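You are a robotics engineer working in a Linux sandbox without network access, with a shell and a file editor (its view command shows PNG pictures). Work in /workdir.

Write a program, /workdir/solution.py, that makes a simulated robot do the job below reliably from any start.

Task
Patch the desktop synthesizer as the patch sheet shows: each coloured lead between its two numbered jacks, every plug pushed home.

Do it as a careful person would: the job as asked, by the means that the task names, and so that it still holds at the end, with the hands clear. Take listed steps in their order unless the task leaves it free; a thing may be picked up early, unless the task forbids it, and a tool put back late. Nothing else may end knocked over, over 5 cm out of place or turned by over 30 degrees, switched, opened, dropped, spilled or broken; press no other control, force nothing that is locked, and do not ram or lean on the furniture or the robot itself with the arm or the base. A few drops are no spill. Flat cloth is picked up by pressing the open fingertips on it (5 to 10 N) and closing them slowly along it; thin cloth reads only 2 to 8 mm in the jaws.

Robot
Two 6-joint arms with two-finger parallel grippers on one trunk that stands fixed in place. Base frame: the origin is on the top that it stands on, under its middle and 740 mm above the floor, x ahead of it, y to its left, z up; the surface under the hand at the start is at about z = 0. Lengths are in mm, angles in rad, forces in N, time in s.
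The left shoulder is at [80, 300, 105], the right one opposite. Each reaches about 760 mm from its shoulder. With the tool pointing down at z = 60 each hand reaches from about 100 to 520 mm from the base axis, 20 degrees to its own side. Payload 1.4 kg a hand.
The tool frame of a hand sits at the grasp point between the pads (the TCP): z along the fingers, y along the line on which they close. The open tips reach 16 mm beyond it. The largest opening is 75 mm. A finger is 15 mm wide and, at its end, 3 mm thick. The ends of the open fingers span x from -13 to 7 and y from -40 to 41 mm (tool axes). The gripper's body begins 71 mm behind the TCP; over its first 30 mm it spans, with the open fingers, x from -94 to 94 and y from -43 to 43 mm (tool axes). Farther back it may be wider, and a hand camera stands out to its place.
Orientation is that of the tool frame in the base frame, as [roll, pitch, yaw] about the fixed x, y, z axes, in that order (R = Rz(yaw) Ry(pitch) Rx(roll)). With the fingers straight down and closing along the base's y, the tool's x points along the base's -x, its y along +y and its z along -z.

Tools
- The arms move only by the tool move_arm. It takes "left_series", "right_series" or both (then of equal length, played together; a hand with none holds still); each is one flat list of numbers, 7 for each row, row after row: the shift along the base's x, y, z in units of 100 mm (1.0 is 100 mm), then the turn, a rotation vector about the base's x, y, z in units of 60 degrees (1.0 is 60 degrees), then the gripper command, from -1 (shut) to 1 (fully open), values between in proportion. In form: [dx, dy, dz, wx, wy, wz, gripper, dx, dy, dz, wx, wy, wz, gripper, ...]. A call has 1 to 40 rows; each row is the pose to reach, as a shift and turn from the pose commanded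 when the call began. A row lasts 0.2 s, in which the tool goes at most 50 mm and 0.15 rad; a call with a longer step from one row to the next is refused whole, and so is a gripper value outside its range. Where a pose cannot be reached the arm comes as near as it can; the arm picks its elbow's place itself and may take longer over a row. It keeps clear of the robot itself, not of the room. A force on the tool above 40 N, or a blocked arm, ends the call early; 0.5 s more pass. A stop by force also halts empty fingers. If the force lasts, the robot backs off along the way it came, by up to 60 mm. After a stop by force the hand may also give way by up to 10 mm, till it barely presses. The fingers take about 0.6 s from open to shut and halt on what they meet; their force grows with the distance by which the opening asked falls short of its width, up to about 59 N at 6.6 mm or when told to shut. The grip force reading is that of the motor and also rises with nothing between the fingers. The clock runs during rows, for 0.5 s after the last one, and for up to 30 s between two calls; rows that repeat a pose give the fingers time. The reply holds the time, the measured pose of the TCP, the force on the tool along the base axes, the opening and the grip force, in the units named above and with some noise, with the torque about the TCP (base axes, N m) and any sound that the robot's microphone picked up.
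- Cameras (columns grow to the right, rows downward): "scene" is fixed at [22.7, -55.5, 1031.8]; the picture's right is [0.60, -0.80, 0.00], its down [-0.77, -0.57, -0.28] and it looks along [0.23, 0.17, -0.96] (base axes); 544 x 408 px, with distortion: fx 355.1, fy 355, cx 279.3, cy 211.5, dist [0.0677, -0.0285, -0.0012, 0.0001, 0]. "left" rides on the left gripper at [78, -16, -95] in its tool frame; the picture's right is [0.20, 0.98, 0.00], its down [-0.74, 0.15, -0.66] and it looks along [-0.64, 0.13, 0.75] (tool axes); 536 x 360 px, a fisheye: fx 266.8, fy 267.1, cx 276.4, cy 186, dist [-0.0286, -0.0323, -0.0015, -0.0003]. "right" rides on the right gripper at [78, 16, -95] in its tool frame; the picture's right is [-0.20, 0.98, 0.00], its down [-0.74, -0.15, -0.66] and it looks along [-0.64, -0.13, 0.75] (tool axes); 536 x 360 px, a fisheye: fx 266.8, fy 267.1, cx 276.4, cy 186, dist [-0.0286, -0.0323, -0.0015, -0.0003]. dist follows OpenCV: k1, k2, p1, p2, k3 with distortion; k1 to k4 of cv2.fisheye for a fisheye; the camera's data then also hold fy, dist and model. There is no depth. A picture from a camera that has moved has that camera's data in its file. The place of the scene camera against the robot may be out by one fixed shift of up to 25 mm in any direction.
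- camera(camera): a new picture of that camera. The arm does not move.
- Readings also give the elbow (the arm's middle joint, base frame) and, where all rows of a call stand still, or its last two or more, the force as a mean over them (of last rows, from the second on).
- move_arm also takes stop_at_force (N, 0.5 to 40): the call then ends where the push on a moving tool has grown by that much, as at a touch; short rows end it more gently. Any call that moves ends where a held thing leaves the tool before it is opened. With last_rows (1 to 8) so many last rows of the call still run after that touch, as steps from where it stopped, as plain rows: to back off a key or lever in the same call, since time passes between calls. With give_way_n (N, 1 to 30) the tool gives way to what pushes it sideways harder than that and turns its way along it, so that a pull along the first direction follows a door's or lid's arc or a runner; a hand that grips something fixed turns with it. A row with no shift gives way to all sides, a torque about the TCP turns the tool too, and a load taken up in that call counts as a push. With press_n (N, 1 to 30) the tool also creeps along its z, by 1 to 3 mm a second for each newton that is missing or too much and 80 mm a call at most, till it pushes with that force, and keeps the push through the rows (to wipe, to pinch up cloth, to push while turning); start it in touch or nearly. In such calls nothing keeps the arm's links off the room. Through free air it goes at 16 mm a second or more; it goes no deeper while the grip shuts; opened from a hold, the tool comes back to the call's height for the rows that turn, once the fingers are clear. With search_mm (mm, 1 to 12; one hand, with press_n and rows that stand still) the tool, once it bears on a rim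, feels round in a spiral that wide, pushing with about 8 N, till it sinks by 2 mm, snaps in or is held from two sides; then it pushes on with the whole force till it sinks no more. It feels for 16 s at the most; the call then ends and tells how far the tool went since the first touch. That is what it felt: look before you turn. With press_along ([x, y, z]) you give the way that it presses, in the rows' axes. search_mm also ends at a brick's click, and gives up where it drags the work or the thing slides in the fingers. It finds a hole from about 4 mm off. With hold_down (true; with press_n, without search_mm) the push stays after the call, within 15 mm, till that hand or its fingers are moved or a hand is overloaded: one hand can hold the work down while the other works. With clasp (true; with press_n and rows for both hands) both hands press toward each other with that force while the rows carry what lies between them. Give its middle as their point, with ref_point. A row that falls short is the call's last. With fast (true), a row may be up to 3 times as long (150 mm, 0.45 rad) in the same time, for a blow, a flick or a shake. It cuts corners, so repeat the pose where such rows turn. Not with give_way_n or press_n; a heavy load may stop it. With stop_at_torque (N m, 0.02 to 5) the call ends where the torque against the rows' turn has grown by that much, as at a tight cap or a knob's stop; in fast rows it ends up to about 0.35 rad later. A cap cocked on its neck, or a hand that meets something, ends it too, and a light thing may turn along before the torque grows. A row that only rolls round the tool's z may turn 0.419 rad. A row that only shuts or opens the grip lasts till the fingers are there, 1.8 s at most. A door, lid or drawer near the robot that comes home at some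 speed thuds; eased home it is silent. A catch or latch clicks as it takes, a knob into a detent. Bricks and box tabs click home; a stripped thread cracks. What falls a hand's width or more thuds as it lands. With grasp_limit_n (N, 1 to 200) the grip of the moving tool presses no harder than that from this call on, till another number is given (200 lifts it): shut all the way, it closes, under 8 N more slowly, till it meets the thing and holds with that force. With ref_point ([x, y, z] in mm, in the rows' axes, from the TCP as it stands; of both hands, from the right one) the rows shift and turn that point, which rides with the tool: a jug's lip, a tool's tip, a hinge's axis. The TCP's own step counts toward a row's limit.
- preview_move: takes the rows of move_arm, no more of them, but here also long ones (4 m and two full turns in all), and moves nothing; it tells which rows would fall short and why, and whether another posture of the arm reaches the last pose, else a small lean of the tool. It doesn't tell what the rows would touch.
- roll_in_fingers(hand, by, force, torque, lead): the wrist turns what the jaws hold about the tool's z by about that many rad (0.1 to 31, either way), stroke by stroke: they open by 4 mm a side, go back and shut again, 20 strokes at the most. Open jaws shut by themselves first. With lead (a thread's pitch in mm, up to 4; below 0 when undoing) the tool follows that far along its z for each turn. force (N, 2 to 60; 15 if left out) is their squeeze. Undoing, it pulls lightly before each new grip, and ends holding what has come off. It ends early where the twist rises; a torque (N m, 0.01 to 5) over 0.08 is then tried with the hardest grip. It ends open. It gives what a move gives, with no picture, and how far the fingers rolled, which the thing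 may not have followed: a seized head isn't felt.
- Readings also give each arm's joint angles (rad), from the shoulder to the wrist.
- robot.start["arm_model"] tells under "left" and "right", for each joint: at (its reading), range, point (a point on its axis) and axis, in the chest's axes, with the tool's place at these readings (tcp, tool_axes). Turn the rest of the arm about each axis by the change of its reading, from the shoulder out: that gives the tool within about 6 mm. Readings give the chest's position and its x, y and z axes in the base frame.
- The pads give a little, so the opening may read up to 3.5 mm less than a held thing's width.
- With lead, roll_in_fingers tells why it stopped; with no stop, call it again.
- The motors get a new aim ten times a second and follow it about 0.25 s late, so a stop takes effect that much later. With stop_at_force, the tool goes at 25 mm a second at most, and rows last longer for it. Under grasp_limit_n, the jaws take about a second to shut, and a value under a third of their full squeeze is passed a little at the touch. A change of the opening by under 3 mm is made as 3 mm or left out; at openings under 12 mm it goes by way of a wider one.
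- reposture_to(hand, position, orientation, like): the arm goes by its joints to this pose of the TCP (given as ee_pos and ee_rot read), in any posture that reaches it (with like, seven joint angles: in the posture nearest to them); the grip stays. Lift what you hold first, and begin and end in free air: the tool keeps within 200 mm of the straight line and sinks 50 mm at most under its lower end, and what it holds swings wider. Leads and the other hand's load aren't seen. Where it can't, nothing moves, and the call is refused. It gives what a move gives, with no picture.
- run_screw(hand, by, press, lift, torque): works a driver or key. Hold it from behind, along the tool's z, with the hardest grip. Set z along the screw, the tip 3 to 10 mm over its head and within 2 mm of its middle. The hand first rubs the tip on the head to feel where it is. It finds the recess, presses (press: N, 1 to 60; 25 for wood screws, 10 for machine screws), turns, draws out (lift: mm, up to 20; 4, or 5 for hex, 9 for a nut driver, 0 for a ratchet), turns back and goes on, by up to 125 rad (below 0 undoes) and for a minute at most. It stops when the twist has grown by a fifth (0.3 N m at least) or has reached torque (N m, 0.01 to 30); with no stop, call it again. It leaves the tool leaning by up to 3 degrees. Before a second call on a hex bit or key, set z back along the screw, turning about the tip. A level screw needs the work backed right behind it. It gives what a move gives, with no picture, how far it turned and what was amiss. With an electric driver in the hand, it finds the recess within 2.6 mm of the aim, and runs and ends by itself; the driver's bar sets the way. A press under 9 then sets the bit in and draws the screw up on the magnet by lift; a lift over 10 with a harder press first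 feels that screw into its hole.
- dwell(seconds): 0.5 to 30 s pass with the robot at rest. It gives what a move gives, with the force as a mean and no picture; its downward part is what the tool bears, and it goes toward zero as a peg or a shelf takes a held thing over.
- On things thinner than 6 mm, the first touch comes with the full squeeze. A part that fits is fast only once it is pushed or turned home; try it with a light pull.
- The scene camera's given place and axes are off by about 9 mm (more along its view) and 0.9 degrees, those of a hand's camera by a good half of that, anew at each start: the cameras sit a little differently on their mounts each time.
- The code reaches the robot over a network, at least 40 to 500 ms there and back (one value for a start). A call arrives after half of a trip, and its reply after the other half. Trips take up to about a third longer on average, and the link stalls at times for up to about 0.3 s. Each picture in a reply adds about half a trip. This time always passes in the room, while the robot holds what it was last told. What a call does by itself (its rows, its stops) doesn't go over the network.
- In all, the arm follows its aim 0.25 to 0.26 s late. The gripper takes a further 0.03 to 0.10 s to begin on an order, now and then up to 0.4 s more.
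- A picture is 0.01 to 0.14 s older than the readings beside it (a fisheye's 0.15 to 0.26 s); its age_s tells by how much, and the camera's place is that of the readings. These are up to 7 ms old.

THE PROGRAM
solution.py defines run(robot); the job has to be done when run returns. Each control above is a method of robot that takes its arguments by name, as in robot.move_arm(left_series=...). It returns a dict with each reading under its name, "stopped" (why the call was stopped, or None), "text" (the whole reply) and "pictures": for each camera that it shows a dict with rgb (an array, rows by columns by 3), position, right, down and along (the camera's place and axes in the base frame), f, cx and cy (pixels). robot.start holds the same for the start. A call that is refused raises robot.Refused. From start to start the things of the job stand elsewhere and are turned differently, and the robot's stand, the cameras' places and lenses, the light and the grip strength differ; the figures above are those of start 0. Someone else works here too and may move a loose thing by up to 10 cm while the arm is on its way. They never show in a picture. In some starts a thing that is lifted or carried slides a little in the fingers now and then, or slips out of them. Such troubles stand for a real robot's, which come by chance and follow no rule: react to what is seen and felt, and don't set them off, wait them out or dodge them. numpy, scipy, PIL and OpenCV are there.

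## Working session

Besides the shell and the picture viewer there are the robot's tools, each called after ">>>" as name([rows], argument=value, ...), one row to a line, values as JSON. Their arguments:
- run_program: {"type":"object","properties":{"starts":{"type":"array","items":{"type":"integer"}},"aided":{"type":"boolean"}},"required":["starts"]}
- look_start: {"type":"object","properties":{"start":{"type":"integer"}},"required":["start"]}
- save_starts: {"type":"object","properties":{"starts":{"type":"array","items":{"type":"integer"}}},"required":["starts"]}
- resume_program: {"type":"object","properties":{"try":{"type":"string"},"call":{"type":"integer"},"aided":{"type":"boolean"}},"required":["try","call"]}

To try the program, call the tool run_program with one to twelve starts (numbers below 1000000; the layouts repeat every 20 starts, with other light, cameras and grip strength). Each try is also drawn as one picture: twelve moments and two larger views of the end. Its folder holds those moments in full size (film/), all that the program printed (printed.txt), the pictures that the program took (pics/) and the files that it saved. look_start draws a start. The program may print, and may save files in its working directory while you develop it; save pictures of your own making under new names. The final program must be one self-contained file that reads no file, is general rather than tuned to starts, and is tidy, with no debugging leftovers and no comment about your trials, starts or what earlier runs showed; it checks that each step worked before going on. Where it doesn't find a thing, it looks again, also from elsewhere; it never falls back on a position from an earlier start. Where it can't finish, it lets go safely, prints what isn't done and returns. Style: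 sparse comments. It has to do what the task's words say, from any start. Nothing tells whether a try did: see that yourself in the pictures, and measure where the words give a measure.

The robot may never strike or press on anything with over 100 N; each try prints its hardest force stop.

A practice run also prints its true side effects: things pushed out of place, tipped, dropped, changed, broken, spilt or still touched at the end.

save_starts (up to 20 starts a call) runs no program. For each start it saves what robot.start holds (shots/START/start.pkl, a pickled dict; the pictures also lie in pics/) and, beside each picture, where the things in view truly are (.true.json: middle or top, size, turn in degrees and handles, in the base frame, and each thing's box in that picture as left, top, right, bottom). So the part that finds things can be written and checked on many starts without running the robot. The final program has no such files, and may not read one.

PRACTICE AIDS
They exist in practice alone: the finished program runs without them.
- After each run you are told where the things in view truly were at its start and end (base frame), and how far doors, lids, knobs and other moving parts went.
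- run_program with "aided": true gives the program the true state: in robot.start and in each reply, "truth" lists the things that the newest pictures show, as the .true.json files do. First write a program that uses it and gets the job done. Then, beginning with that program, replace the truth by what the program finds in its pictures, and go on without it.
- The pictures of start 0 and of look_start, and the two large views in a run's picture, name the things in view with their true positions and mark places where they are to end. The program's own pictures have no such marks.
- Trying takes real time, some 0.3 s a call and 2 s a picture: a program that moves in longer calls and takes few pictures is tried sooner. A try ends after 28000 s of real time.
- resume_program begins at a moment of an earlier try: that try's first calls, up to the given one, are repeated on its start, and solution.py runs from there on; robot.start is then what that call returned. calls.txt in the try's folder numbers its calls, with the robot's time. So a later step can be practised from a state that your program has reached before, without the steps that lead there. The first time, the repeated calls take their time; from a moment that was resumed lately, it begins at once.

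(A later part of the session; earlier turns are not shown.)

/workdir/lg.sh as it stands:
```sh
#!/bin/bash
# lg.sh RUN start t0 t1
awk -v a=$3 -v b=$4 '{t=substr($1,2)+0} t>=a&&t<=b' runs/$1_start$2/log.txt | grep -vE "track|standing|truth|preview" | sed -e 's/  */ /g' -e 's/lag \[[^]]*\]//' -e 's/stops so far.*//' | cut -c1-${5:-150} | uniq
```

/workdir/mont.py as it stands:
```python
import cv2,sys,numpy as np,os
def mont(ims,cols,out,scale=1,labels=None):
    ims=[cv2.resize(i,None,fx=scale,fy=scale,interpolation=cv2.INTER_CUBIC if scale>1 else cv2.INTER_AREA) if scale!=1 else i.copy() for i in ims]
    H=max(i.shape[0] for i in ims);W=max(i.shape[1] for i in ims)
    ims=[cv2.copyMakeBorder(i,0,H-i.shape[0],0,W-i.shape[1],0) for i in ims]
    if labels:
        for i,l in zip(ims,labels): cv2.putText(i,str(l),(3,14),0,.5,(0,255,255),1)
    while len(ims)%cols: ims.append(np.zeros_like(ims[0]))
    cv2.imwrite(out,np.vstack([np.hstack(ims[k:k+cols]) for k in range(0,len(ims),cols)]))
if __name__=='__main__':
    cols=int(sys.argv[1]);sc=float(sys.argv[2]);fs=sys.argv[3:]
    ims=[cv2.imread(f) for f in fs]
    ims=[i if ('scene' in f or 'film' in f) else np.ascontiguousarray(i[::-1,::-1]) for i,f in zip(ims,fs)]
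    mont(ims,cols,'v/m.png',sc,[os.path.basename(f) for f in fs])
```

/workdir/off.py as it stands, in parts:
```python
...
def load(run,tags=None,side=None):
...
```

View /workdir/v/m.png

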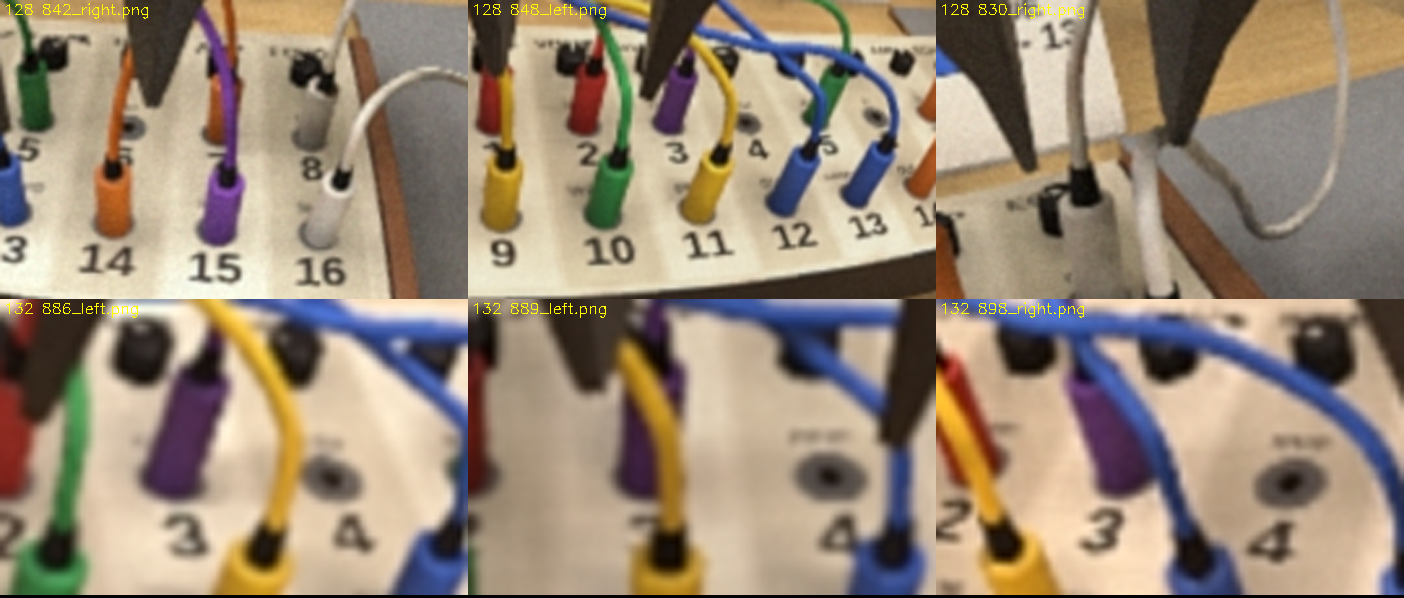

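```bash
cd /workdir; cat > z57.py <<'E'
import sys,glob,re,pickle,collections,numpy as np
C=collections.Counter()
for run in sys.argv[1:]:
  for rd in sorted(glob.glob(f'runs/{run}_start*')):
    H=collections.defaultdict(list)
    for f in sorted(glob.glob(rd+'/d/*.pkl')):
        d=pickle.load(open(f,'rb'))
        for n,c,tilt,yaw in d.get('truth') or []:
            if 54<=c[2]<=60: H[n,round(c[0]/10),round(c[1]/10)].append((round(d['t']),c[2],tilt))
    for k,v in H.items():
        if len(v)<4: continue
        zs=[x[1] for x in v]; C[k[0],zs[-1]]+=1
        if 57 in zs or 58 in zs:
            ch=[v[0]]+[b for a,b in zip(v,v[1:]) if a[1]!=b[1]]
            print(rd[5:],k,len(v),ch[:8],'last',v[-1])
print(sorted(C.items()))
E
timeout 550 python z57.py 025 026 027
```

```text
025_start91 ('orange', 30, -15) 90 [(460, 58.0, 1)] last (1000, 58.0, 0)
025_start98 ('blue', 32, -5) 38 [(384, 57.0, 90)] last (623, 57.0, 90)
025_start98 ('blue', 32, -4) 25 [(626, 57.0, 90)] last (801, 57.0, 90)
025_start98 ('blue', 32, -3) 6 [(629, 57.0, 90)] last (809, 57.0, 90)
025_start98 ('blue', 32, -2) 69 [(817, 58.0, 83), (823, 57.0, 90)] last (1196, 57.0, 88)
026_start100 ('green', 35, 3) 122 [(359, 57.0, 1)] last (1094, 57.0, 0)
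026_start100 ('orange', 29, -1) 110 [(428, 57.0, 1)] last (1094, 57.0, 0)
026_start103 ('green', 30, -7) 111 [(344, 57.0, 0)] last (1049, 57.0, 0)
026_start106 ('orange', 24, -11) 97 [(394, 57.0, 1)] last (1003, 57.0, 0)
026_start107 ('yellow', 27, 10) 4 [(896, 58.0, 73)] last (908, 58.0, 75)
026_start107 ('yellow', 27, 9) 5 [(920, 58.0, 83), (933, 57.0, 87)] last (933, 57.0, 87)
026_start107 ('yellow', 27, 8) 5 [(947, 58.0, 81)] last (958, 58.0, 81)
026_start107 ('yellow', 26, 8) 4 [(972, 58.0, 86)] last (981, 58.0, 86)
027_start114 ('blue', 25, -8) 5 [(817, 57.0, 90)] last (853, 57.0, 90)
027_start115 ('yellow', 22, 3) 5 [(964, 58.0, 82)] last (988, 58.0, 82)
027_start116 ('green', 30, -7) 116 [(321, 57.0, 1)] last (1076, 57.0, 0)
027_start119 ('blue', 24, -7) 7 [(633, 57.0, 90)] last (669, 57.0, 90)
027_start119 ('yellow', 24, 6) 5 [(917, 57.0, 1)] last (946, 57.0, 1)
027_start120 ('blue', 29, 3) 26 [(797, 57.0, 1)] last (955, 57.0, 0)
027_start122 ('yellow', 21, 13) 5 [(1299, 57.0, 90)] last (1324, 57.0, 90)
[(('blue', 56.0), 72), (('blue', 57.0), 7), (('green', 56.0), 72), (('green', 57.0), 3), (('orange', 56.0), 47), (('orange', 57.0), 2), (('orange', 58.0), 1), (('purple', 56.0), 51), (('red', 56.0), 74), (('white', 56.0), 1), (('yellow', 56.0), 69), (('yellow', 57.0), 3), (('yellow', 58.0), 4)]
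```

```bash
cd /workdir; for a in "025 91 445 462" "026 100 348 360" "026 100 417 429" "026 103 333 345" "026 106 383 395" "027 116 310 322" "027 119 906 918" "027 120 786 798"; do set -- $a; echo "== $a"; ./lg.sh $1 $2 $3 $4 150 | grep -E "push|seated|heard|stopped|arc \[" | sed -e 's/The robot.s microphone//' | cut -c1-140 | tail -6; done
```

```text
== 025 91 445 462
[451.0] push 7 [ 0.9 0.2 24. ] [0.3 0.3 9.2]
[452.2] push 13 [ 0. 0.3 12.6] [ 1.2 1.2 11.6]
[453.5] push 18 [-1.2 -0.9 10.3] [ 0.9 1.7 18.9]
[455.2] push 23 [-3.4 -1.5 7. ] [-3.7 -1.2 21.8]
[456.8] push 28 [-3.4 -2.5 6.9] [ 0.8 1.3 27.2]
[459.6] arc [ 0.2 -0.5 13.3] proud 2.00 lead -1.00
== 026 100 348 360
[348.9] arc [ 4.9 0. 44.2] proud 27.50 lead -1.00
[351.8] arc [-2.6 -0.1 40.5] proud 20.50 lead -1.89
[356.1] push 7 [-0.2 0.3 31.6] [-0.6 -0.1 8.1]
[357.5] mv l [327.7 26.7 77.1]  F [ 0.1 -0.8 10.8] w 12.90 heard: snap
[357.5] push 13 [-1.9 0.4 19.3] [ 0.1 -0.8 10.8]
[358.9] seated 1.00
== 026 100 417 429
[420.8] arc [-3.5 -0.2 38.5] proud 21.00 lead -1.00
[425.1] push 7 [-2. 0.1 28.8] [-0.4 0.9 8.1]
[426.5] mv r [269.7 -4.3 76.1]  F [-0.2 -1.4 9.4] w 12.90 heard: snap
[426.5] push 13 [-3.6 0.1 16.5] [-0.2 -1.4 9.4]
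[427.7] seated 0.50
== 026 103 333 345
[335.2] arc [ 3.8 -0.5 44.4] proud 27.50 lead -1.00
[337.9] arc [-4.7 -0.2 40.3] proud 20.50 lead -2.00
[341.9] push 7 [-2. 0.2 31.3] [-1.4 -0.5 5.4]
[343.2] mv l [279.1 -72.7 77.1]  F [-1.8 4.2 8.3] w 13.00 heard: snap
[343.2] push 13 [-3. 0.8 19.4] [-1.8 4.2 8.3]
[344.3] seated 1.00
== 026 106 383 395
[387.7] arc [-1.8 0.3 39. ] proud 21.50 lead -1.00
[391.3] push 7 [-0.5 0.2 29.1] [-1.6 1.3 8.7]
[392.6] mv r [ 228.2 -102.8 76.5]  F [-0.1 0.5 10.6] w 13.10 heard: snap
[392.6] push 13 [-2.2 0.6 17.4] [-0.1 0.5 10.6]
[393.6] seated 1.00
== 027 116 310 322
[313.0] arc [ 6.8 0.2 43.4] proud 28.00 lead -1.00
[315.7] arc [-1.9 0.4 39.2] proud 20.50 lead -2.07
[318.8] push 7 [ 1.1 0.9 30.6] [ 0.4 -2. 8. ]
[320.1] mv l [289.1 -67.9 77.4]  F [ 0.7 -1.9 11.7] w 12.90 heard: snap
[320.1] push 13 [-1.7 0.6 18.6] [ 0.7 -1.9 11.7]
[321.3] seated 1.00
== 027 119 906 918
[909.3] arc [ 5.3 -0.3 41.5] proud 27.50 lead -1.00
[911.8] arc [-2.3 -0. 37.6] proud 21.00 lead -1.96
[914.9] push 7 [ 0.2 0.3 28.6] [-0.8 -0.5 7.5]
[916.2] mv l [229.6 67. 76.2]  F [-0.3 0.1 9.8] w 13.00 heard: snap
[916.2] push 13 [-1.5 0.1 17.7] [-0.3 0.1 9.8]
[917.2] seated 1.00
== 027 120 786 798
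[791.4] arc [ 0.6 0.4 37.7] proud 19.00 lead -1.00
[794.6] push 7 [ 1.3 0.1 29.9] [0.3 0. 7.8]
[795.9] mv l [285. 29.8 70.2]  F [ 1.9 -1.3 9.3] w 12.90 heard: snap
[795.9] push 13 [ 1.2 0.5 18. ] [ 1.9 -1.3 9.3]
[797.1] seated 0.00
```

```bash
cd /workdir; for s in 130 131 132; do echo == $s; grep -n -i -B2 -A2 "stop" runs/028_start$s/calls.txt | cut -c1-140 | head -12; done; head -3 runs/028_start130/calls.txt; grep -h -i "stopped\|force on" runs/02[4-7]_start*/log.txt | grep -v preview | sed -e 's/.*F \[/F [/' | cut -c1-110 | head -12; grep -n "reposture" runs/028_start13[012]/calls.txt | cut -c1-80
```

```text
== 130
== 131
== 132
1 0.9 s reposture_to
2 3.2 s move_arm
3 4.2 s reposture_to
F [ 1.1 -0.4  0.6] w 26.00 stopped in row 7 (left hand): the held thing left the tool; the commanded pose is n
[712.5] SETBACK blue 13 the arm was stopped on its way
[753.4] SETBACK blue 13 the arm was stopped on its way
[780.6] SETBACK blue 13 the arm was stopped on its way
[807.7] SETBACK blue 13 the arm was stopped on its way
[835.0] SETBACK blue 13 the arm was stopped on its way
[861.4] SETBACK blue 13 the arm was stopped on its way
[888.7] SETBACK blue 13 the arm was stopped on its way
[916.5] SETBACK blue 13 the arm was stopped on its way
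F [-0.7 -0.3  1.3] w 13.00 heard: snap stops so far: 1 stopped in row 4 (right hand): the arm was blocked; the
[917.5] SETBACK blue 13 the arm was stopped on its way
F [-1.2  1.7  0.7] w 0.00 stops so far: 1, the hardest at 40 N stopped in row 2 (left hand): the force on the 
runs/028_start130/calls.txt:1:1 0.9 s reposture_to
runs/028_start130/calls.txt:3:3 4.2 s reposture_to
runs/028_start130/calls.txt:660:660 909.9 s reposture_to
runs/028_start131/calls.txt:1:1 0.8 s reposture_to
runs/028_start131/calls.txt:3:3 3.8 s reposture_to
runs/028_start131/calls.txt:603:603 735.7 s reposture_to
runs/028_start132/calls.txt:1:1 0.9 s reposture_to
runs/028_start132/calls.txt:3:3 4.3 s reposture_to
runs/028_start132/calls.txt:250:250 385.7 s reposture_to
runs/028_start132/calls.txt:298:298 452.0 s reposture_to
runs/028_start132/calls.txt:727:727 1042.5 s reposture_to
```

```bash
cd /workdir; sed -n 352,822p solution.py
```

```text
class View:
    """A fisheye picture and the pose of the camera that took it."""

    def __init__(self, picture, q, pose, white):
        self.rgb, self.q, self.pose = (picture['rgb'] / white).astype(np.float32), q, pose
        self.focal = np.array([picture['f'], picture['fy']])
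        self.centre = np.array([picture['cx'], picture['cy']])
        self.dist, self.masks = np.array(picture['dist']), {}

    @property
    def eye(self):
        return self.pose[:3, 3]

    def placed(self, pose):
        view = copy.copy(self)
        view.pose = pose
        return view

    def project(self, points, pose=None):
        local = out_of(self.pose if pose is None else pose, points)
        radius = np.hypot(local[..., 0], local[..., 1]) + 1e-9
        angle = np.minimum(np.arctan2(radius, local[..., 2]), 1.3)
        square, k = angle ** 2, self.dist
        bent = angle * (1 + square * (k[0] + square * (k[1] + square * (k[2] + square * k[3]))))
        return local[..., :2] * (bent / radius)[..., None] * self.focal + self.centre

    def sees(self, points):
        pixels, size = self.project(points), np.array(self.rgb.shape[1::-1])
        return (np.linalg.norm(pixels - self.centre, axis=-1) < 256) & np.all((pixels > 1) & (pixels < size - 2), -1)

    def sample(self, image, points, kind=cv2.INTER_LINEAR):
        pixels = self.project(points).astype(np.float32)
        values = cv2.remap(image, pixels.reshape(-1, pixels.shape[-2], 2), None, kind, borderMode=cv2.BORDER_REPLICATE)
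        return values.reshape(pixels.shape[:-1] + image.shape[2:])

    def colours(self, points, kind=cv2.INTER_LINEAR):
        return self.sample(self.rgb, points, kind)

    def hidden(self, points, colour):
        """Whether a lead of another colour shows at or right beside these points."""
        if colour not in self.masks:
            mask = np.float32(foreign(cv2.blur(self.rgb, (3, 3)), colour) > 0.6)
            self.masks[colour] = cv2.dilate(cv2.morphologyEx(mask, cv2.MORPH_OPEN, np.ones((3, 3))), np.ones((7, 7)))
        return self.sample(self.masks[colour], points)


def grid(xs, ys, z=0.0):
    return np.stack([*np.meshgrid(xs, ys, indexing='ij'), np.full((len(xs), len(ys)), z)], -1)


def peak(scores):
    """Place of the highest score, to a fraction of a cell, and that score (0 if it lies on the border)."""
    i, j = np.unravel_index(np.argmax(scores), scores.shape)
    if not (0 < i < scores.shape[0] - 1 and 0 < j < scores.shape[1] - 1):
        return np.array([i, j], float), 0.0
    near = np.array([scores[i - 1:i + 2, j], scores[i, j - 1:j + 2]])
    curve = np.minimum(near[:, 0] - 2 * near[:, 1] + near[:, 2], -1e-6)
    return np.array([i, j]) + 0.5 * (near[:, 0] - near[:, 2]) / curve, scores[i, j]


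def ring_patch(step):
    """A jack seen from above: a dark hole in a grey ring."""
    fine = np.arange(-11, 11.01, step / 4)
    radius = np.hypot(*np.meshgrid(fine, fine))
    patch = np.where(radius < 3.6, 0.12, np.where(radius < 8.8, 0.5, 1.0)).astype(np.float32)
    return cv2.GaussianBlur(patch, (0, 0), 3.0 / step)[::4, ::4].copy()


class Panel:
    """Finds the synthesizer's panel by its jacks and by the numbers printed in front of them."""

    STEP = 0.5
    XS, YS = np.arange(-85, 62, STEP), np.arange(-185, 185.1, STEP)

    def __init__(self):
        self.ring, self.filled = ring_patch(self.STEP), {}
        self.marks = [(place, self.ring) for place in JACKS.values()]

    def flat(self, view, pose):
        points = into(pose, grid(self.XS, self.YS))
        return view.colours(points, cv2.INTER_CUBIC).mean(-1), view.sees(points)

    def window(self, image, place, half):
        i, j = int(round((place[0] - self.XS[0]) / self.STEP)), int(round((place[1] - self.YS[0]) / self.STEP))
        return image[i - half:i + half + 1, j - half:j + half + 1]

    def sightings(self, view, pose, reach):
        """Indices of the marks seen within `reach` of their places, and their pixels."""
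        image, seen = self.flat(view, pose)
        found, pixels, cells = [], [], int(reach / self.STEP)
        for index, (place, patch) in enumerate(self.marks):
            half = len(patch) // 2
            if index + 1 in self.filled or not self.window(seen, place, half - 3).all():
                continue
            at, score = peak(cv2.matchTemplate(self.window(image, place, half + cells), patch, cv2.TM_CCOEFF_NORMED))
            if score > 0.72:
                found.append(index)
                pixels.append(view.project(into(pose, place + np.r_[(at - cells) * self.STEP, 0])))
        return np.array(found, int), np.array(pixels).reshape(-1, 2)

    def match(self, image, place, patch):
        return cv2.matchTemplate(self.window(image, place, len(patch) // 2 + 2), patch, cv2.TM_CCOEFF_NORMED).max()

    def numbers_agree(self, view, pose):
        """How many more of the numbers in view stand in their own place than in another's."""
        (image, seen), numbers, votes = self.flat(view, pose), self.marks[len(JACKS):], 0
        for index, (place, _) in enumerate(numbers):
            scores = [self.match(image, place, patch) for _, patch in numbers]
            if max(scores) > 0.78 and self.window(seen, place, 16).all():
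                votes += int(np.argmax(scores) == index) - int(max(scores) > max(scores[index] + 0.1, 0.85))
        return votes

    def places(self, indices):
        return np.array([self.marks[index][0] for index in indices]).reshape(-1, 3)

    def track(self, view, pose, slack=1.0, least=4):
        """The panel's pose as this view shows it, with the marks and pixels that bear it out, or None."""
        spread = slack * np.array([6, 6, 2.5, 0.8 * DEG, 0.8 * DEG, 1.5 * DEG])
        change, pivot = np.zeros(6), frame(np.eye(3), [0, out_of(pose, view.eye + 130 * view.pose[:3, 2])[1], 0])
        pivot[1, 3] = np.clip(pivot[1, 3], -CHEEK, CHEEK)

        def changed(six):
            return pose @ pivot @ nudge(six) @ np.linalg.inv(pivot)

        for reach in (min(12 * slack, 12), 4):
            found, pixels = self.sightings(view, changed(change), reach)
            if len(found) < least:
                return None
            places = self.places(found)

            def errors(six):
                return np.r_[(view.project(into(changed(six), places)) - pixels).ravel() / 0.5, six / spread / 2]

            for loss in ('soft_l1', 'cauchy'):
                change = least_squares(errors, change, loss=loss, x_scale=spread).x
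        good = np.linalg.norm(errors(change)[:-6].reshape(-1, 2), axis=1) < 3
        if good.sum() < least or self.numbers_agree(view, changed(change)) < -1:
            return None
        return changed(change), found[good], pixels[good]

    def search(self, view, near=None):
        """Like `track`, but looks all over the desk, or within half a column of the pose `near`."""
        points = grid(np.arange(120.0, 520), np.arange(-400.0, 400), PANEL_HEIGHT)
        image, seen, maps = view.colours(points).mean(-1), view.sees(points), []
        for _, patch in self.marks:
            scores = np.pad(cv2.matchTemplate(image, patch[::2, ::2].copy(), cv2.TM_CCOEFF_NORMED), len(patch) // 4)
            maps.append(cv2.dilate(np.clip(scores - 0.55, 0, 0.25) * seen, np.ones((7, 7))))
        allowed = 1 if near is None else np.linalg.norm((points - near[:3, 3])[..., :2], axis=-1) < 24
        best, pose, result = 0, None, None
        for yaw in np.arange(-20, 21, 2) * DEG if near is None else heading(near[:3, 0]) + np.arange(-6, 7, 2) * DEG:
            for scale in (0.92, 0.96, 1.0, 1.04, 1.08):
                places = np.rint(scale * self.places(range(len(maps))) @ turn([0, 0, yaw]).T).astype(int)
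                total = allowed * sum(np.roll(scores, (-x, -y), (0, 1)) for scores, (x, y, _) in zip(maps, places))
                if total.max() > best:
                    best, middle = total.max(), points.reshape(-1, 3)[np.argmax(total)]
                    pose = frame(turn([0, 0, yaw]), view.eye + (middle - view.eye) / scale)
        for _ in range(2):
            if pose is not None:
                result = self.track(view, pose, slack=4)
                pose = result and result[0]
        return result

    def learn(self, views, poses):
        """Take the printed numbers as further marks, from views of the empty panel."""
        images = []
        for view, pose in zip(views, poses):
            image, seen = self.flat(view, pose)
            paper = cv2.blur(cv2.dilate(image, np.ones((25, 25))), (41, 41))
            distance = np.linalg.norm(into(pose, grid(self.XS, self.YS)) - view.eye, axis=-1)
            images.append((image / (paper + 1), seen * ((view.eye[2] - pose[2, 3]) / distance ** 2) ** 4))
        for place in JACKS.values():
            place = place - [19, 0, 0]
            cuts = [(self.window(weight, place, 20).min(), self.window(image, place, 20)) for image, weight in images]
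            cuts = [cut for weight, cut in sorted(cuts, key=lambda pair: -pair[0])[:3] if weight > 0]
            if cuts:
                self.marks.append((place, np.median(cuts, axis=0).astype(np.float32)))


def fingertip_pixels(views, mount):
    """Where the ends of the open fingers show in the picture; they are what stays dark in all views."""
    image = np.max([view.rgb.mean(-1) for view in views], axis=0)
    pixels = []
    for tip in FINGERTIPS:
        middle, behind = views[0].project([tip, tip - [0, 0, 15]], mount)
        fine = np.arange(-32, 32, 0.25)
        table = (middle + np.stack(np.meshgrid(fine, fine), -1)).astype(np.float32)
        cut = cv2.remap(image, table, None, cv2.INTER_CUBIC)
        dark, bright = np.percentile(cut, [4, 55])
        labels, _ = ndimage.label(cut < (dark + bright) / 2)
        finger = table[labels == 1 + np.argmax(np.bincount(labels[labels > 0] - 1, minlength=1))]
        if bright < dark + 25 or not len(finger):
            return None
        reach = finger @ unit(middle - behind)
        pixels.append(finger[reach > reach.max() - 2].mean(0))
    return np.array(pixels)


def calibrate(arm, views, sightings, guess, mount, tips=None):
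    """Fit the arm's joint offsets, its camera's mount and the panel's pose to views of the panel."""
    spread = np.r_[np.full(6, 2 * DEG), np.full(3, 4.0), np.full(3, 0.5 * DEG), 100, 100, 1, 20 * DEG]

    def unpack(x):
        panel = frame(turn([0, 0, x[15]]), [guess[0, 3] + x[12], guess[1, 3] + x[13], PANEL_HEIGHT + x[14]])
        return x[:6], mount @ nudge(x[6:12]), panel

    def errors(x):
        offsets, seat, panel = unpack(x)
        misses = [view.project(into(panel, places), arm.chain.pose(view.q + offsets) @ seat) - pixels
                  for view, (places, pixels) in zip(views, sightings)]
        if tips is not None:
            misses += [views[0].project(FINGERTIPS, seat) - tips] * 6
        return np.r_[np.concatenate(misses).ravel() / 1.5, x / spread]

    fit = least_squares(errors, np.zeros(16), loss='soft_l1', x_scale=spread)
    arm.offsets, arm.mount, arm.panel = unpack(fit.x)
    for view in views:
        view.pose = arm.pose_at(view.q) @ arm.mount
    return 1.5 * np.median(np.abs(fit.fun[:-16]))


def likeness(rgb, colour):
    """How well colours match the named one, from 0 to 1."""
    top, span = rgb.max(-1), np.ptp(rgb, axis=-1)
    saturation = span / (top + 8)
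    if colour == 'white':
        return np.clip((0.3 - saturation) / 0.12, 0, 1) * np.clip((top - 50) / 40, 0, 1)
    red, green, blue = np.moveaxis(rgb, -1, 0)
    hue = np.arctan2(np.sqrt(3) * (green - blue), 2 * red - green - blue) / DEG
    warm = colour in ('red', 'orange', 'yellow')
    middle, width = HUES[colour]
    off = (np.abs((hue - middle + 180) % 360 - 180) - width) / (9 if warm else 22)
    return np.clip(1 - off, 0, 1) * np.clip((saturation - (0.47 if warm else 0.25)) / 0.15, 0, 1)


def foreign(rgb, colour):
    """How surely these are the colours of another lead, from 0 to 1."""
    others = np.max([likeness(rgb, other) for other in HUES if other != colour], 0)
    return np.clip(others - likeness(rgb, colour), 0, 1) * np.clip(np.ptp(rgb, axis=-1) / 12 - 1, 0, 1)


def read_sheet(view, panel):
    """The patch drawn on the sheet that leans behind the synthesizer, as {colour: jacks}, or None."""
    plane = panel @ frame(turn([0, -70 * DEG, 0]), [BACK + 106, 0, -45])
    points = into(plane, grid(np.arange(20.0, 330), np.arange(-300.0, 300)))
    image = view.colours(points, cv2.INTER_CUBIC)
    radius = np.hypot(*np.meshgrid(np.arange(-10, 11), np.arange(-10, 11)))
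    dots = [cv2.GaussianBlur(1 - np.float32(dark), (0, 0), 1.2) for dark in (radius < 7.5, abs(radius - 6.5) < 1)]
    scores = np.pad(np.max([cv2.matchTemplate(image.min(-1), dot, cv2.TM_CCOEFF_NORMED) for dot in dots], 0), 10)
    scores *= view.sees(points)
    wide, layout, best = ndimage.maximum_filter(np.clip(scores, 0, 0.75), 5), np.array(list(JACKS.values())), 0
    for lean in np.arange(-4, 5, 2) * DEG:
        for across in np.arange(0.76, 1.05, 0.02):
            for along in across * np.array([0.9, 1.0, 1.1]):
                places = np.rint((layout * [along, across, 0]) @ turn([0, 0, lean]).T).astype(int)[:, :2]
                total = sum(np.roll(wide, (-x, -y), (0, 1)) for x, y in places)[45:-45, 175:-175]
                if total.max() > best:
                    best, cells = total.max(), places + np.unravel_index(np.argmax(total), total.shape) + [45, 175]
    patch = {}
    for jack, (i, j) in zip(JACKS, cells):
        (di, dj), score = peak(scores[i - 6:i + 7, j - 6:j + 7])
        i, j = int(round(i - 6 + di)), int(round(j - 6 + dj))
        fill = image[i - 2:i + 3, j - 2:j + 3].mean((0, 1))
        paper = np.percentile(image[i - 16:i + 17, j - 16:j + 17], 80, axis=(0, 1))
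        fill = 200 * fill / paper
        names = {colour: likeness(fill, colour) for colour in HUES} | {'white': fill.min() > 165}
        if score < 0.45:
            return None
        if max(names.values()) > 0.3:
            patch.setdefault(max(names, key=names.get), []).append(jack)
    return patch if patch and all(len(jacks) == 2 for jacks in patch.values()) else None


class Plug:
    """A plug's pose: the middle of the barrel's front face and the direction of the pin."""

    def __init__(self, front, axis, score=0.0):
        self.front, self.axis, self.score = np.asarray(front, float), np.asarray(axis, float), score

    @property
    def middle(self):
        return self.at(-BARREL / 2)

    def at(self, distance):
        return self.front + np.multiply.outer(distance, self.axis)

    def moved(self, pose):
        return Plug(into(pose, self.front), pose[:3, :3] @ self.axis, self.score)


def outline_pieces(flanks):
    """Stretches of a plug's outline: weight, places along the axis, radius, angles round it, end it belongs to."""
    ones = np.ones(4)
    pieces = [(1.0, -BARREL * ones, BARREL_RADIUS, np.linspace(50, 130, 4) * DEG, -1),
              (1.0, PIN * ones, 2.2, np.linspace(50, 130, 4) * DEG, 1)]
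    for side in (0, np.pi):
        pieces += [(1.0, np.linspace(-11, -1.5, 4), BARREL_RADIUS, side * ones, 0),
                   (0.8, 0 * ones, BARREL_RADIUS, np.abs(side - np.linspace(25, 55, 4) * DEG), 1),
                   (0.5, np.linspace(7, 16, 4), PIN_RADIUS, side * ones, 0),
                   (0.5, np.linspace(18, 27, 4), PIN_RADIUS, side * ones, 0)]
        if flanks:
            pieces += [(1.0, np.linspace(-30, -15, 4), BARREL_RADIUS, side * ones, 0)]
    return [np.array(column) for column in zip(*pieces)]


LYING, HELD = outline_pieces(True), outline_pieces(False)


def plug_evidence(view, fronts, axes, colour, outline, blur, doubt):
    """For each pose, how sharply the picture shows a plug there, and how much of one (0 to 1).

    Parts of a held plug that another lead hides count as `doubt`.
    """
    weights, along, radii, angles, ends = outline
    fronts, axes, ends = fronts[:, None], axes[:, None], ends[:, None, None]
    ray = fronts - view.eye
    across = unit(np.cross(axes, ray))
    spine = fronts[:, None] + along[..., None] * axes[:, None]
    facing = np.sign(np.sum((spine - view.eye) * axes[:, None], -1, keepdims=True))
    bulge = -facing * ends * np.cross(across, axes)[:, None]
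    radial = np.cos(angles)[..., None] * across[:, None] + np.sin(angles)[..., None] * bulge
    points = spine + radii[:, None, None] * radial
    step = np.where(ends == 0, radial, 1.3 * ends * axes[:, None])
    step = step * blur / view.focal[0] * np.linalg.norm(ray, axis=-1)[:, None, None]
    contrast = np.linalg.norm((view.colours(points - step) - view.colours(points + step)).mean(2), axis=-1)
    spots = fronts + np.array([-3, -6, -9, -12] if outline is HELD else [-4, -12, -20, -28])[:, None] * axes
    spots = np.concatenate([spots + 4 * across, spots - 4 * across], 1)
    paint = view.colours(spots)
    bright = paint.max(-1).mean(1) + 20
    marks = likeness(paint, colour)
    sharp, whole = np.log1p(contrast / 12), np.clip(contrast / (0.2 * bright[:, None]), 0, 1)
    if outline is HELD:
        hidden = np.clip(1.5 * view.hidden(points, colour).mean(2), 0, 1)
        sharp, whole = sharp + hidden * (2 * doubt - sharp), whole + hidden * (doubt - whole)
        marks = (marks + view.hidden(spots, colour) * (doubt - marks)).mean(1)
    else:
        sleeve = view.colours(fronts - (BARREL + np.array([4.0, 5.5, 7.0]))[:, None] * axes).max(-1).min(1)
        pin = likeness(view.colours(fronts + np.linspace(8, 26, 4)[:, None] * axes), colour).mean(1)
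        dark_sleeve, bare_pin = np.clip(1.6 - 2.6 * sleeve / bright, 0, 1), 1 - 0.7 * pin * (colour != 'white')
        marks = marks.mean(1) * (0.3 + 0.7 * dark_sleeve) * bare_pin
    return np.average(sharp, 1, weights) * (0.6 + 0.4 * marks), np.average(whole, 1, weights) ** 2 * marks


def plug_scores(views, fronts, axes, colour, outline, blur, doubt=0.7):
    sharpness, trust = np.mean([plug_evidence(view, fronts, axes, colour, outline, blur, doubt) for view in views], 0)
    return sharpness + trust, trust


def rested(eye, middles, axes, floor):
    """The middles of barrels, moved along their lines of sight till the plugs rest on the height `floor`."""
    on_tip = PIN_RADIUS - (BARREL / 2 + PIN - PIN_RADIUS) * axes[:, 2]
    heights = floor + np.maximum(on_tip, BARREL_RADIUS + BARREL / 2 * np.abs(axes[:, 2]))
    return eye + (middles - eye) * ((heights - eye[2]) / (middles[:, 2] - eye[2]))[:, None]


def fit_plug(views, guess, sideways, spread, colour, outline=LYING, floor=None):
    """The plug pose near `guess` that the views show best, resting on the height `floor` if that is given.

    `spread` is the doubt in it: along the axis, along `sideways`, across both, then in turns about those two.
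    """
    sideways = unit(sideways - (sideways @ guess.axis) * guess.axis)
    basis = np.array([guess.axis, sideways, np.cross(guess.axis, sideways)])
    random, mean, scatter = np.random.default_rng(0), np.zeros(5), np.eye(5)

    def judge(samples, blur):
        changes = samples * spread
        axes = unit(guess.axis + np.tan(changes[:, 3:4] * DEG) * -basis[2] + np.tan(changes[:, 4:5] * DEG) * basis[1])
        middles = guess.middle + changes[:, :3] @ basis
        if floor is not None:
            middles = rested(views[0].eye, middles, axes, floor + changes[:, 2] / 3)
        fronts = middles + BARREL / 2 * axes
        return fronts, axes, *plug_scores(views, fronts, axes, colour, outline, blur)

    for count, blur in ((900, 3.5), (400, 3), (300, 2.5), (250, 2), (200, 1.6), (200, 1.3), (200, 1.2), (200, 1.2)):
        samples = random.multivariate_normal(mean, scatter, count).clip(-3.5, 3.5)
        merit = judge(samples, blur)[2] - 0.012 * np.sum(samples ** 2, 1)
        elite = samples[np.argsort(-merit)[:25]]
        mean, scatter = elite[:12].mean(0), 1.5 * np.cov(elite.T) + 0.1 * scatter
    fronts, axes, _, trust = judge(mean[None], 1.5)
    return Plug(fronts[0], axes[0], trust[0])


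def spot_plugs(view, colour, floor):
    """Plugs of this colour that seem to lie about, best first.

    `floor` gives the height at which lines of sight through some points end, or NaN where they are of no use.
    """
    middle = np.r_[(view.eye + 90 * view.pose[:3, 2])[:2], 15]
    steps = np.arange(-260.0, 260)
    points = middle + grid(steps, steps)
    heights = floor(points)
    image = view.colours(points)
    mask = (likeness(image, colour) > 0.5) & view.sees(points) & np.isfinite(heights)
    if colour == 'white':
        grey = cv2.blur(image.mean(-1), (3, 3))
        mask &= grey > 1.25 * cv2.morphologyEx(grey, cv2.MORPH_OPEN, np.ones((25, 25)))
    radius = cv2.distanceTransform(cv2.morphologyEx(np.uint8(mask), cv2.MORPH_CLOSE, np.ones((5, 5))), cv2.DIST_L2, 5)
    spots = (radius > 4) & (radius < 15) & (radius > ndimage.maximum_filter(radius, 9) - 0.3)
    centres = []
    for index in np.argsort(np.abs(radius[spots] - 8)):
        point = points[spots][index]
        if len(centres) < 20 and all(np.linalg.norm(point - other) > 11 for other, _ in centres):
            centres.append((point, heights[spots][index]))
    yaws, dips, shifts = (part.ravel() for part in np.meshgrid(
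        np.arange(0, 360, 10) * DEG, [0, 0.25, 0.7], [-9, -4.5, 0, 4.5, 9]))
    axes = unit(np.stack([np.cos(yaws), np.sin(yaws), -dips], -1))
    roughs = []
    for point, height in centres:
        fronts = rested(view.eye, point[None], axes, height) + (BARREL / 2 + shifts)[:, None] * axes
        scores = plug_scores([view], fronts, axes, colour, LYING, 3.5)[0] - 0.3 * dips
        roughs.append((Plug(fronts[scores.argmax()], axes[scores.argmax()], scores.max()), height))
    plugs = []
    for rough, height in sorted(roughs, key=lambda pair: -pair[0].score):
        if len(plugs) < 4 and all(np.linalg.norm(view.project(rough.middle) - view.project(plug.middle)) > 14
                                  for plug in plugs):
            plugs.append(fit_plug([view], rough, np.cross(UP, rough.axis), [3, 3, 6, 6, 6], colour, floor=height))
    return sorted(plugs, key=lambda plug: -plug.score)


def common_axis(sightings):
    """The direction that best fits a plug as seen from several eyes; each sees little of a lean towards itself."""
    total = np.zeros((3, 3))
    for eye, plug in sightings:
        across = unit(np.cross(plug.middle - eye, plug.axis))
        along = np.cross(across, plug.axis)
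        total += np.outer(across, across) + np.outer(along, along) / 100
    axis = np.linalg.eigh(total)[1][:, 0]
    return axis * np.sign(axis @ plug.axis)


def standing_height(view, panel, jack, colour, expected):
    """How far proud a plug of this colour seems to stand in the jack, or None.  Leaning away adds to that.

    What other leads hide is taken to look as it would with the plug at the height `expected`.
    """
    hole, normal = into(panel, JACKS[jack]), panel[:3, 2]
    across = unit(np.cross(normal, hole - view.eye))
    front, steps = np.cross(normal, across), np.arange(-18, 56, 0.5)
    sides = np.array([-4, -2, 0, 2, 4.0])[:, None]
    starts, best, height = np.arange(24, len(steps) - 24), 0.55, None
    for lean in np.arange(-12, 13, 2) * DEG:
        spine = hole + steps[:, None, None] * (normal + lean * across)
        if colour == 'white':
            # The barrel hardly shows against the panel, but the black sleeve on top of it does.
            spine = spine + BARREL * (normal + lean * across)
            light = np.log(view.colours(spine + sides / 2 * across + 4 * front).max(-1).mean(1) + 4)
            scores = [(np.percentile(light[i - 22:i - 2], 20) - light[i + 2:i + 10].max()) / 1.8 for i in starts]
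        else:
            skin = spine + sides * across + np.sqrt(BARREL_RADIUS ** 2 - sides ** 2) * front
            paint, guess = likeness(view.colours(skin), colour), 0.2 + 0.6 * (steps[:, None] > expected)
            paint += view.hidden(skin, colour) * (guess - paint) * (paint < 0.5)
            scores = [paint[i:i + 12].mean() - paint[i - 8:i].mean() for i in starts]
        if max(scores) > best:
            best, height = max(scores), steps[starts[np.argmax(scores)]]
    return height


def paper_tint(views, panel):
    """The colour cast of a camera, from the panel's face."""
    points = into(panel, grid(np.arange(-55.0, 50, 2), np.arange(-165.0, 165, 2)))
    colours = np.concatenate([view.colours(points)[view.sees(points)] for view in views])
    colours = colours[(colours.max(1) < 250) & (colours.max(1) > 0.6 * np.median(colours.max(1)))]
    return np.median(colours / colours.mean(1, keepdims=True), axis=0)


def aimed(point, yaw, tilt, distance):
    """The tool pointing at `point` from `distance` away."""
    rotation = pointing(yaw, tilt)
    return frame(rotation, point - distance * rotation[:, 2])
```

```bash
cd /workdir; cat > ck.py <<'E'
# ck.py RUN cols scale start:call:before:after ... : a final run's pictures around a call
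import sys,glob,cv2
from mont import mont
ims=[];lab=[]; k=float(sys.argv[3])
for a in sys.argv[4:]:
    s,c,b,n=map(int,a.split(':')); rd=f'runs/{sys.argv[1]}_start{s}'
    C=[l.split() for l in open(rd+'/calls.txt')]; cams=[l for l in C if l[3]=='camera']
    F=sorted(glob.glob(rd+'/pics/*.png'),key=lambda f:int(f.split('/')[-1].split('_')[0])); F=F[len(F)-len(cams):]
    i=sum(int(l[0])<c for l in cams)
    print(s,' '.join(f'{l[0]}:{l[1]}{l[3][0]}' for l in C[int(cams[i-b][0])-1:c+2]))
    for j in range(i-b,i+n):
        ims.append(cv2.resize(cv2.imread(F[j])[::-1,::-1],None,fx=k,fy=k,interpolation=cv2.INTER_AREA)); lab.append(f'{s} call {cams[j][0]} t {cams[j][1]}')
mont(ims,int(sys.argv[2]),'v/m.png',1,lab)
E
python ck.py 028 4 0.68 130:660:3:1 131:603:3:1 132:250:3:1 132:298:3:1 132:727:3:1
```

```text
130 635:875.1c 636:877.3m 637:878.3m 638:879.6m 639:881.0m 640:882.3m 641:884.0m 642:885.8m 643:886.7m 644:888.1m 645:888.4c 646:890.6m 647:892.0m 648:893.3m 649:894.7m 650:896.4m 651:898.6m 652:899.7m 653:900.0c 654:902.3m 655:902.6p 656:904.4m 657:906.3m 658:908.7m 659:909.0p 660:909.9r 661:913.5m 662:913.7c
131 587:724.8c 588:726.7m 589:726.8c 590:727.4p 591:729.0m 592:731.0m 593:731.8m 594:733.4m 595:733.5c 596:734.2p 597:734.3p 598:734.4p 599:734.5p 600:734.6p 601:734.7p 602:734.9p 603:735.7r 604:742.6m 605:742.6c
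132 230:356.5c 231:358.5m 232:359.5m 233:360.5m 234:361.5m 235:362.4m 236:363.4m 237:365.2m 238:369.0m 239:369.2c 240:371.2m 241:375.0m 242:375.2c 243:377.5m 244:377.8p 245:379.5m 246:381.6m 247:384.0m 248:384.4p 249:384.7p 250:385.7r 251:387.2m 252:390.3m
132 273:418.1c 274:420.5m 275:420.9c 276:422.6m 277:424.1m 278:425.5m 279:426.9m 280:428.2m 281:429.2m 282:429.6c 283:431.9m 284:433.2m 285:434.6m 286:436.0m 287:437.8m 288:439.5m 289:440.6m 290:442.1m 291:443.6m 292:443.9p 293:445.7m 294:447.9m 295:450.3m 296:450.7p 297:451.0p 298:452.0r 299:453.6m 300:456.6m
132 709:1017.0c 710:1019.7m 711:1019.9c 712:1022.1m 713:1023.5m 714:1024.9m 715:1026.3m 716:1027.7m 717:1029.4m 718:1030.9m 719:1032.0m 720:1032.3c 721:1034.6m 722:1034.9p 723:1036.7m 724:1038.7m 725:1041.3m 726:1041.6p 727:1042.5r 728:1046.2m 729:1046.4c
```

View /workdir/v/m.png

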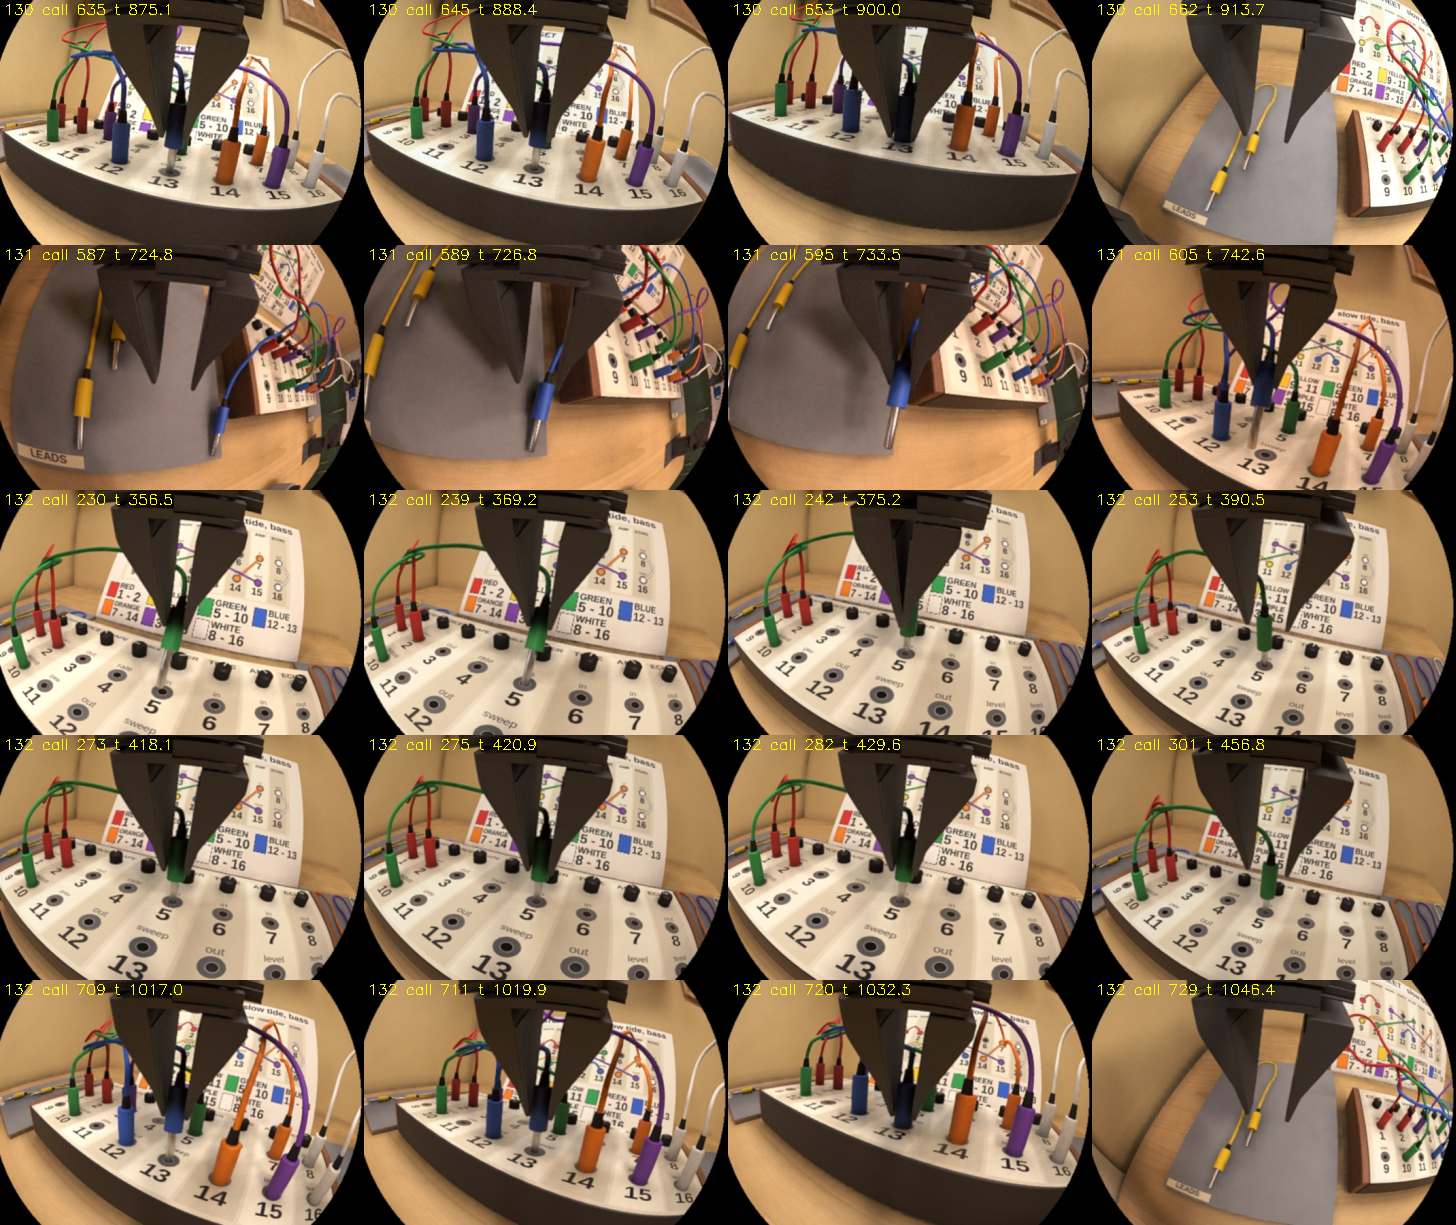

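```bash
cd /workdir; python ck.py 028 4 0.68 132:300:0:16 | cut -c1-100
```

```text
132 301:456.8c 302:459.6m
```

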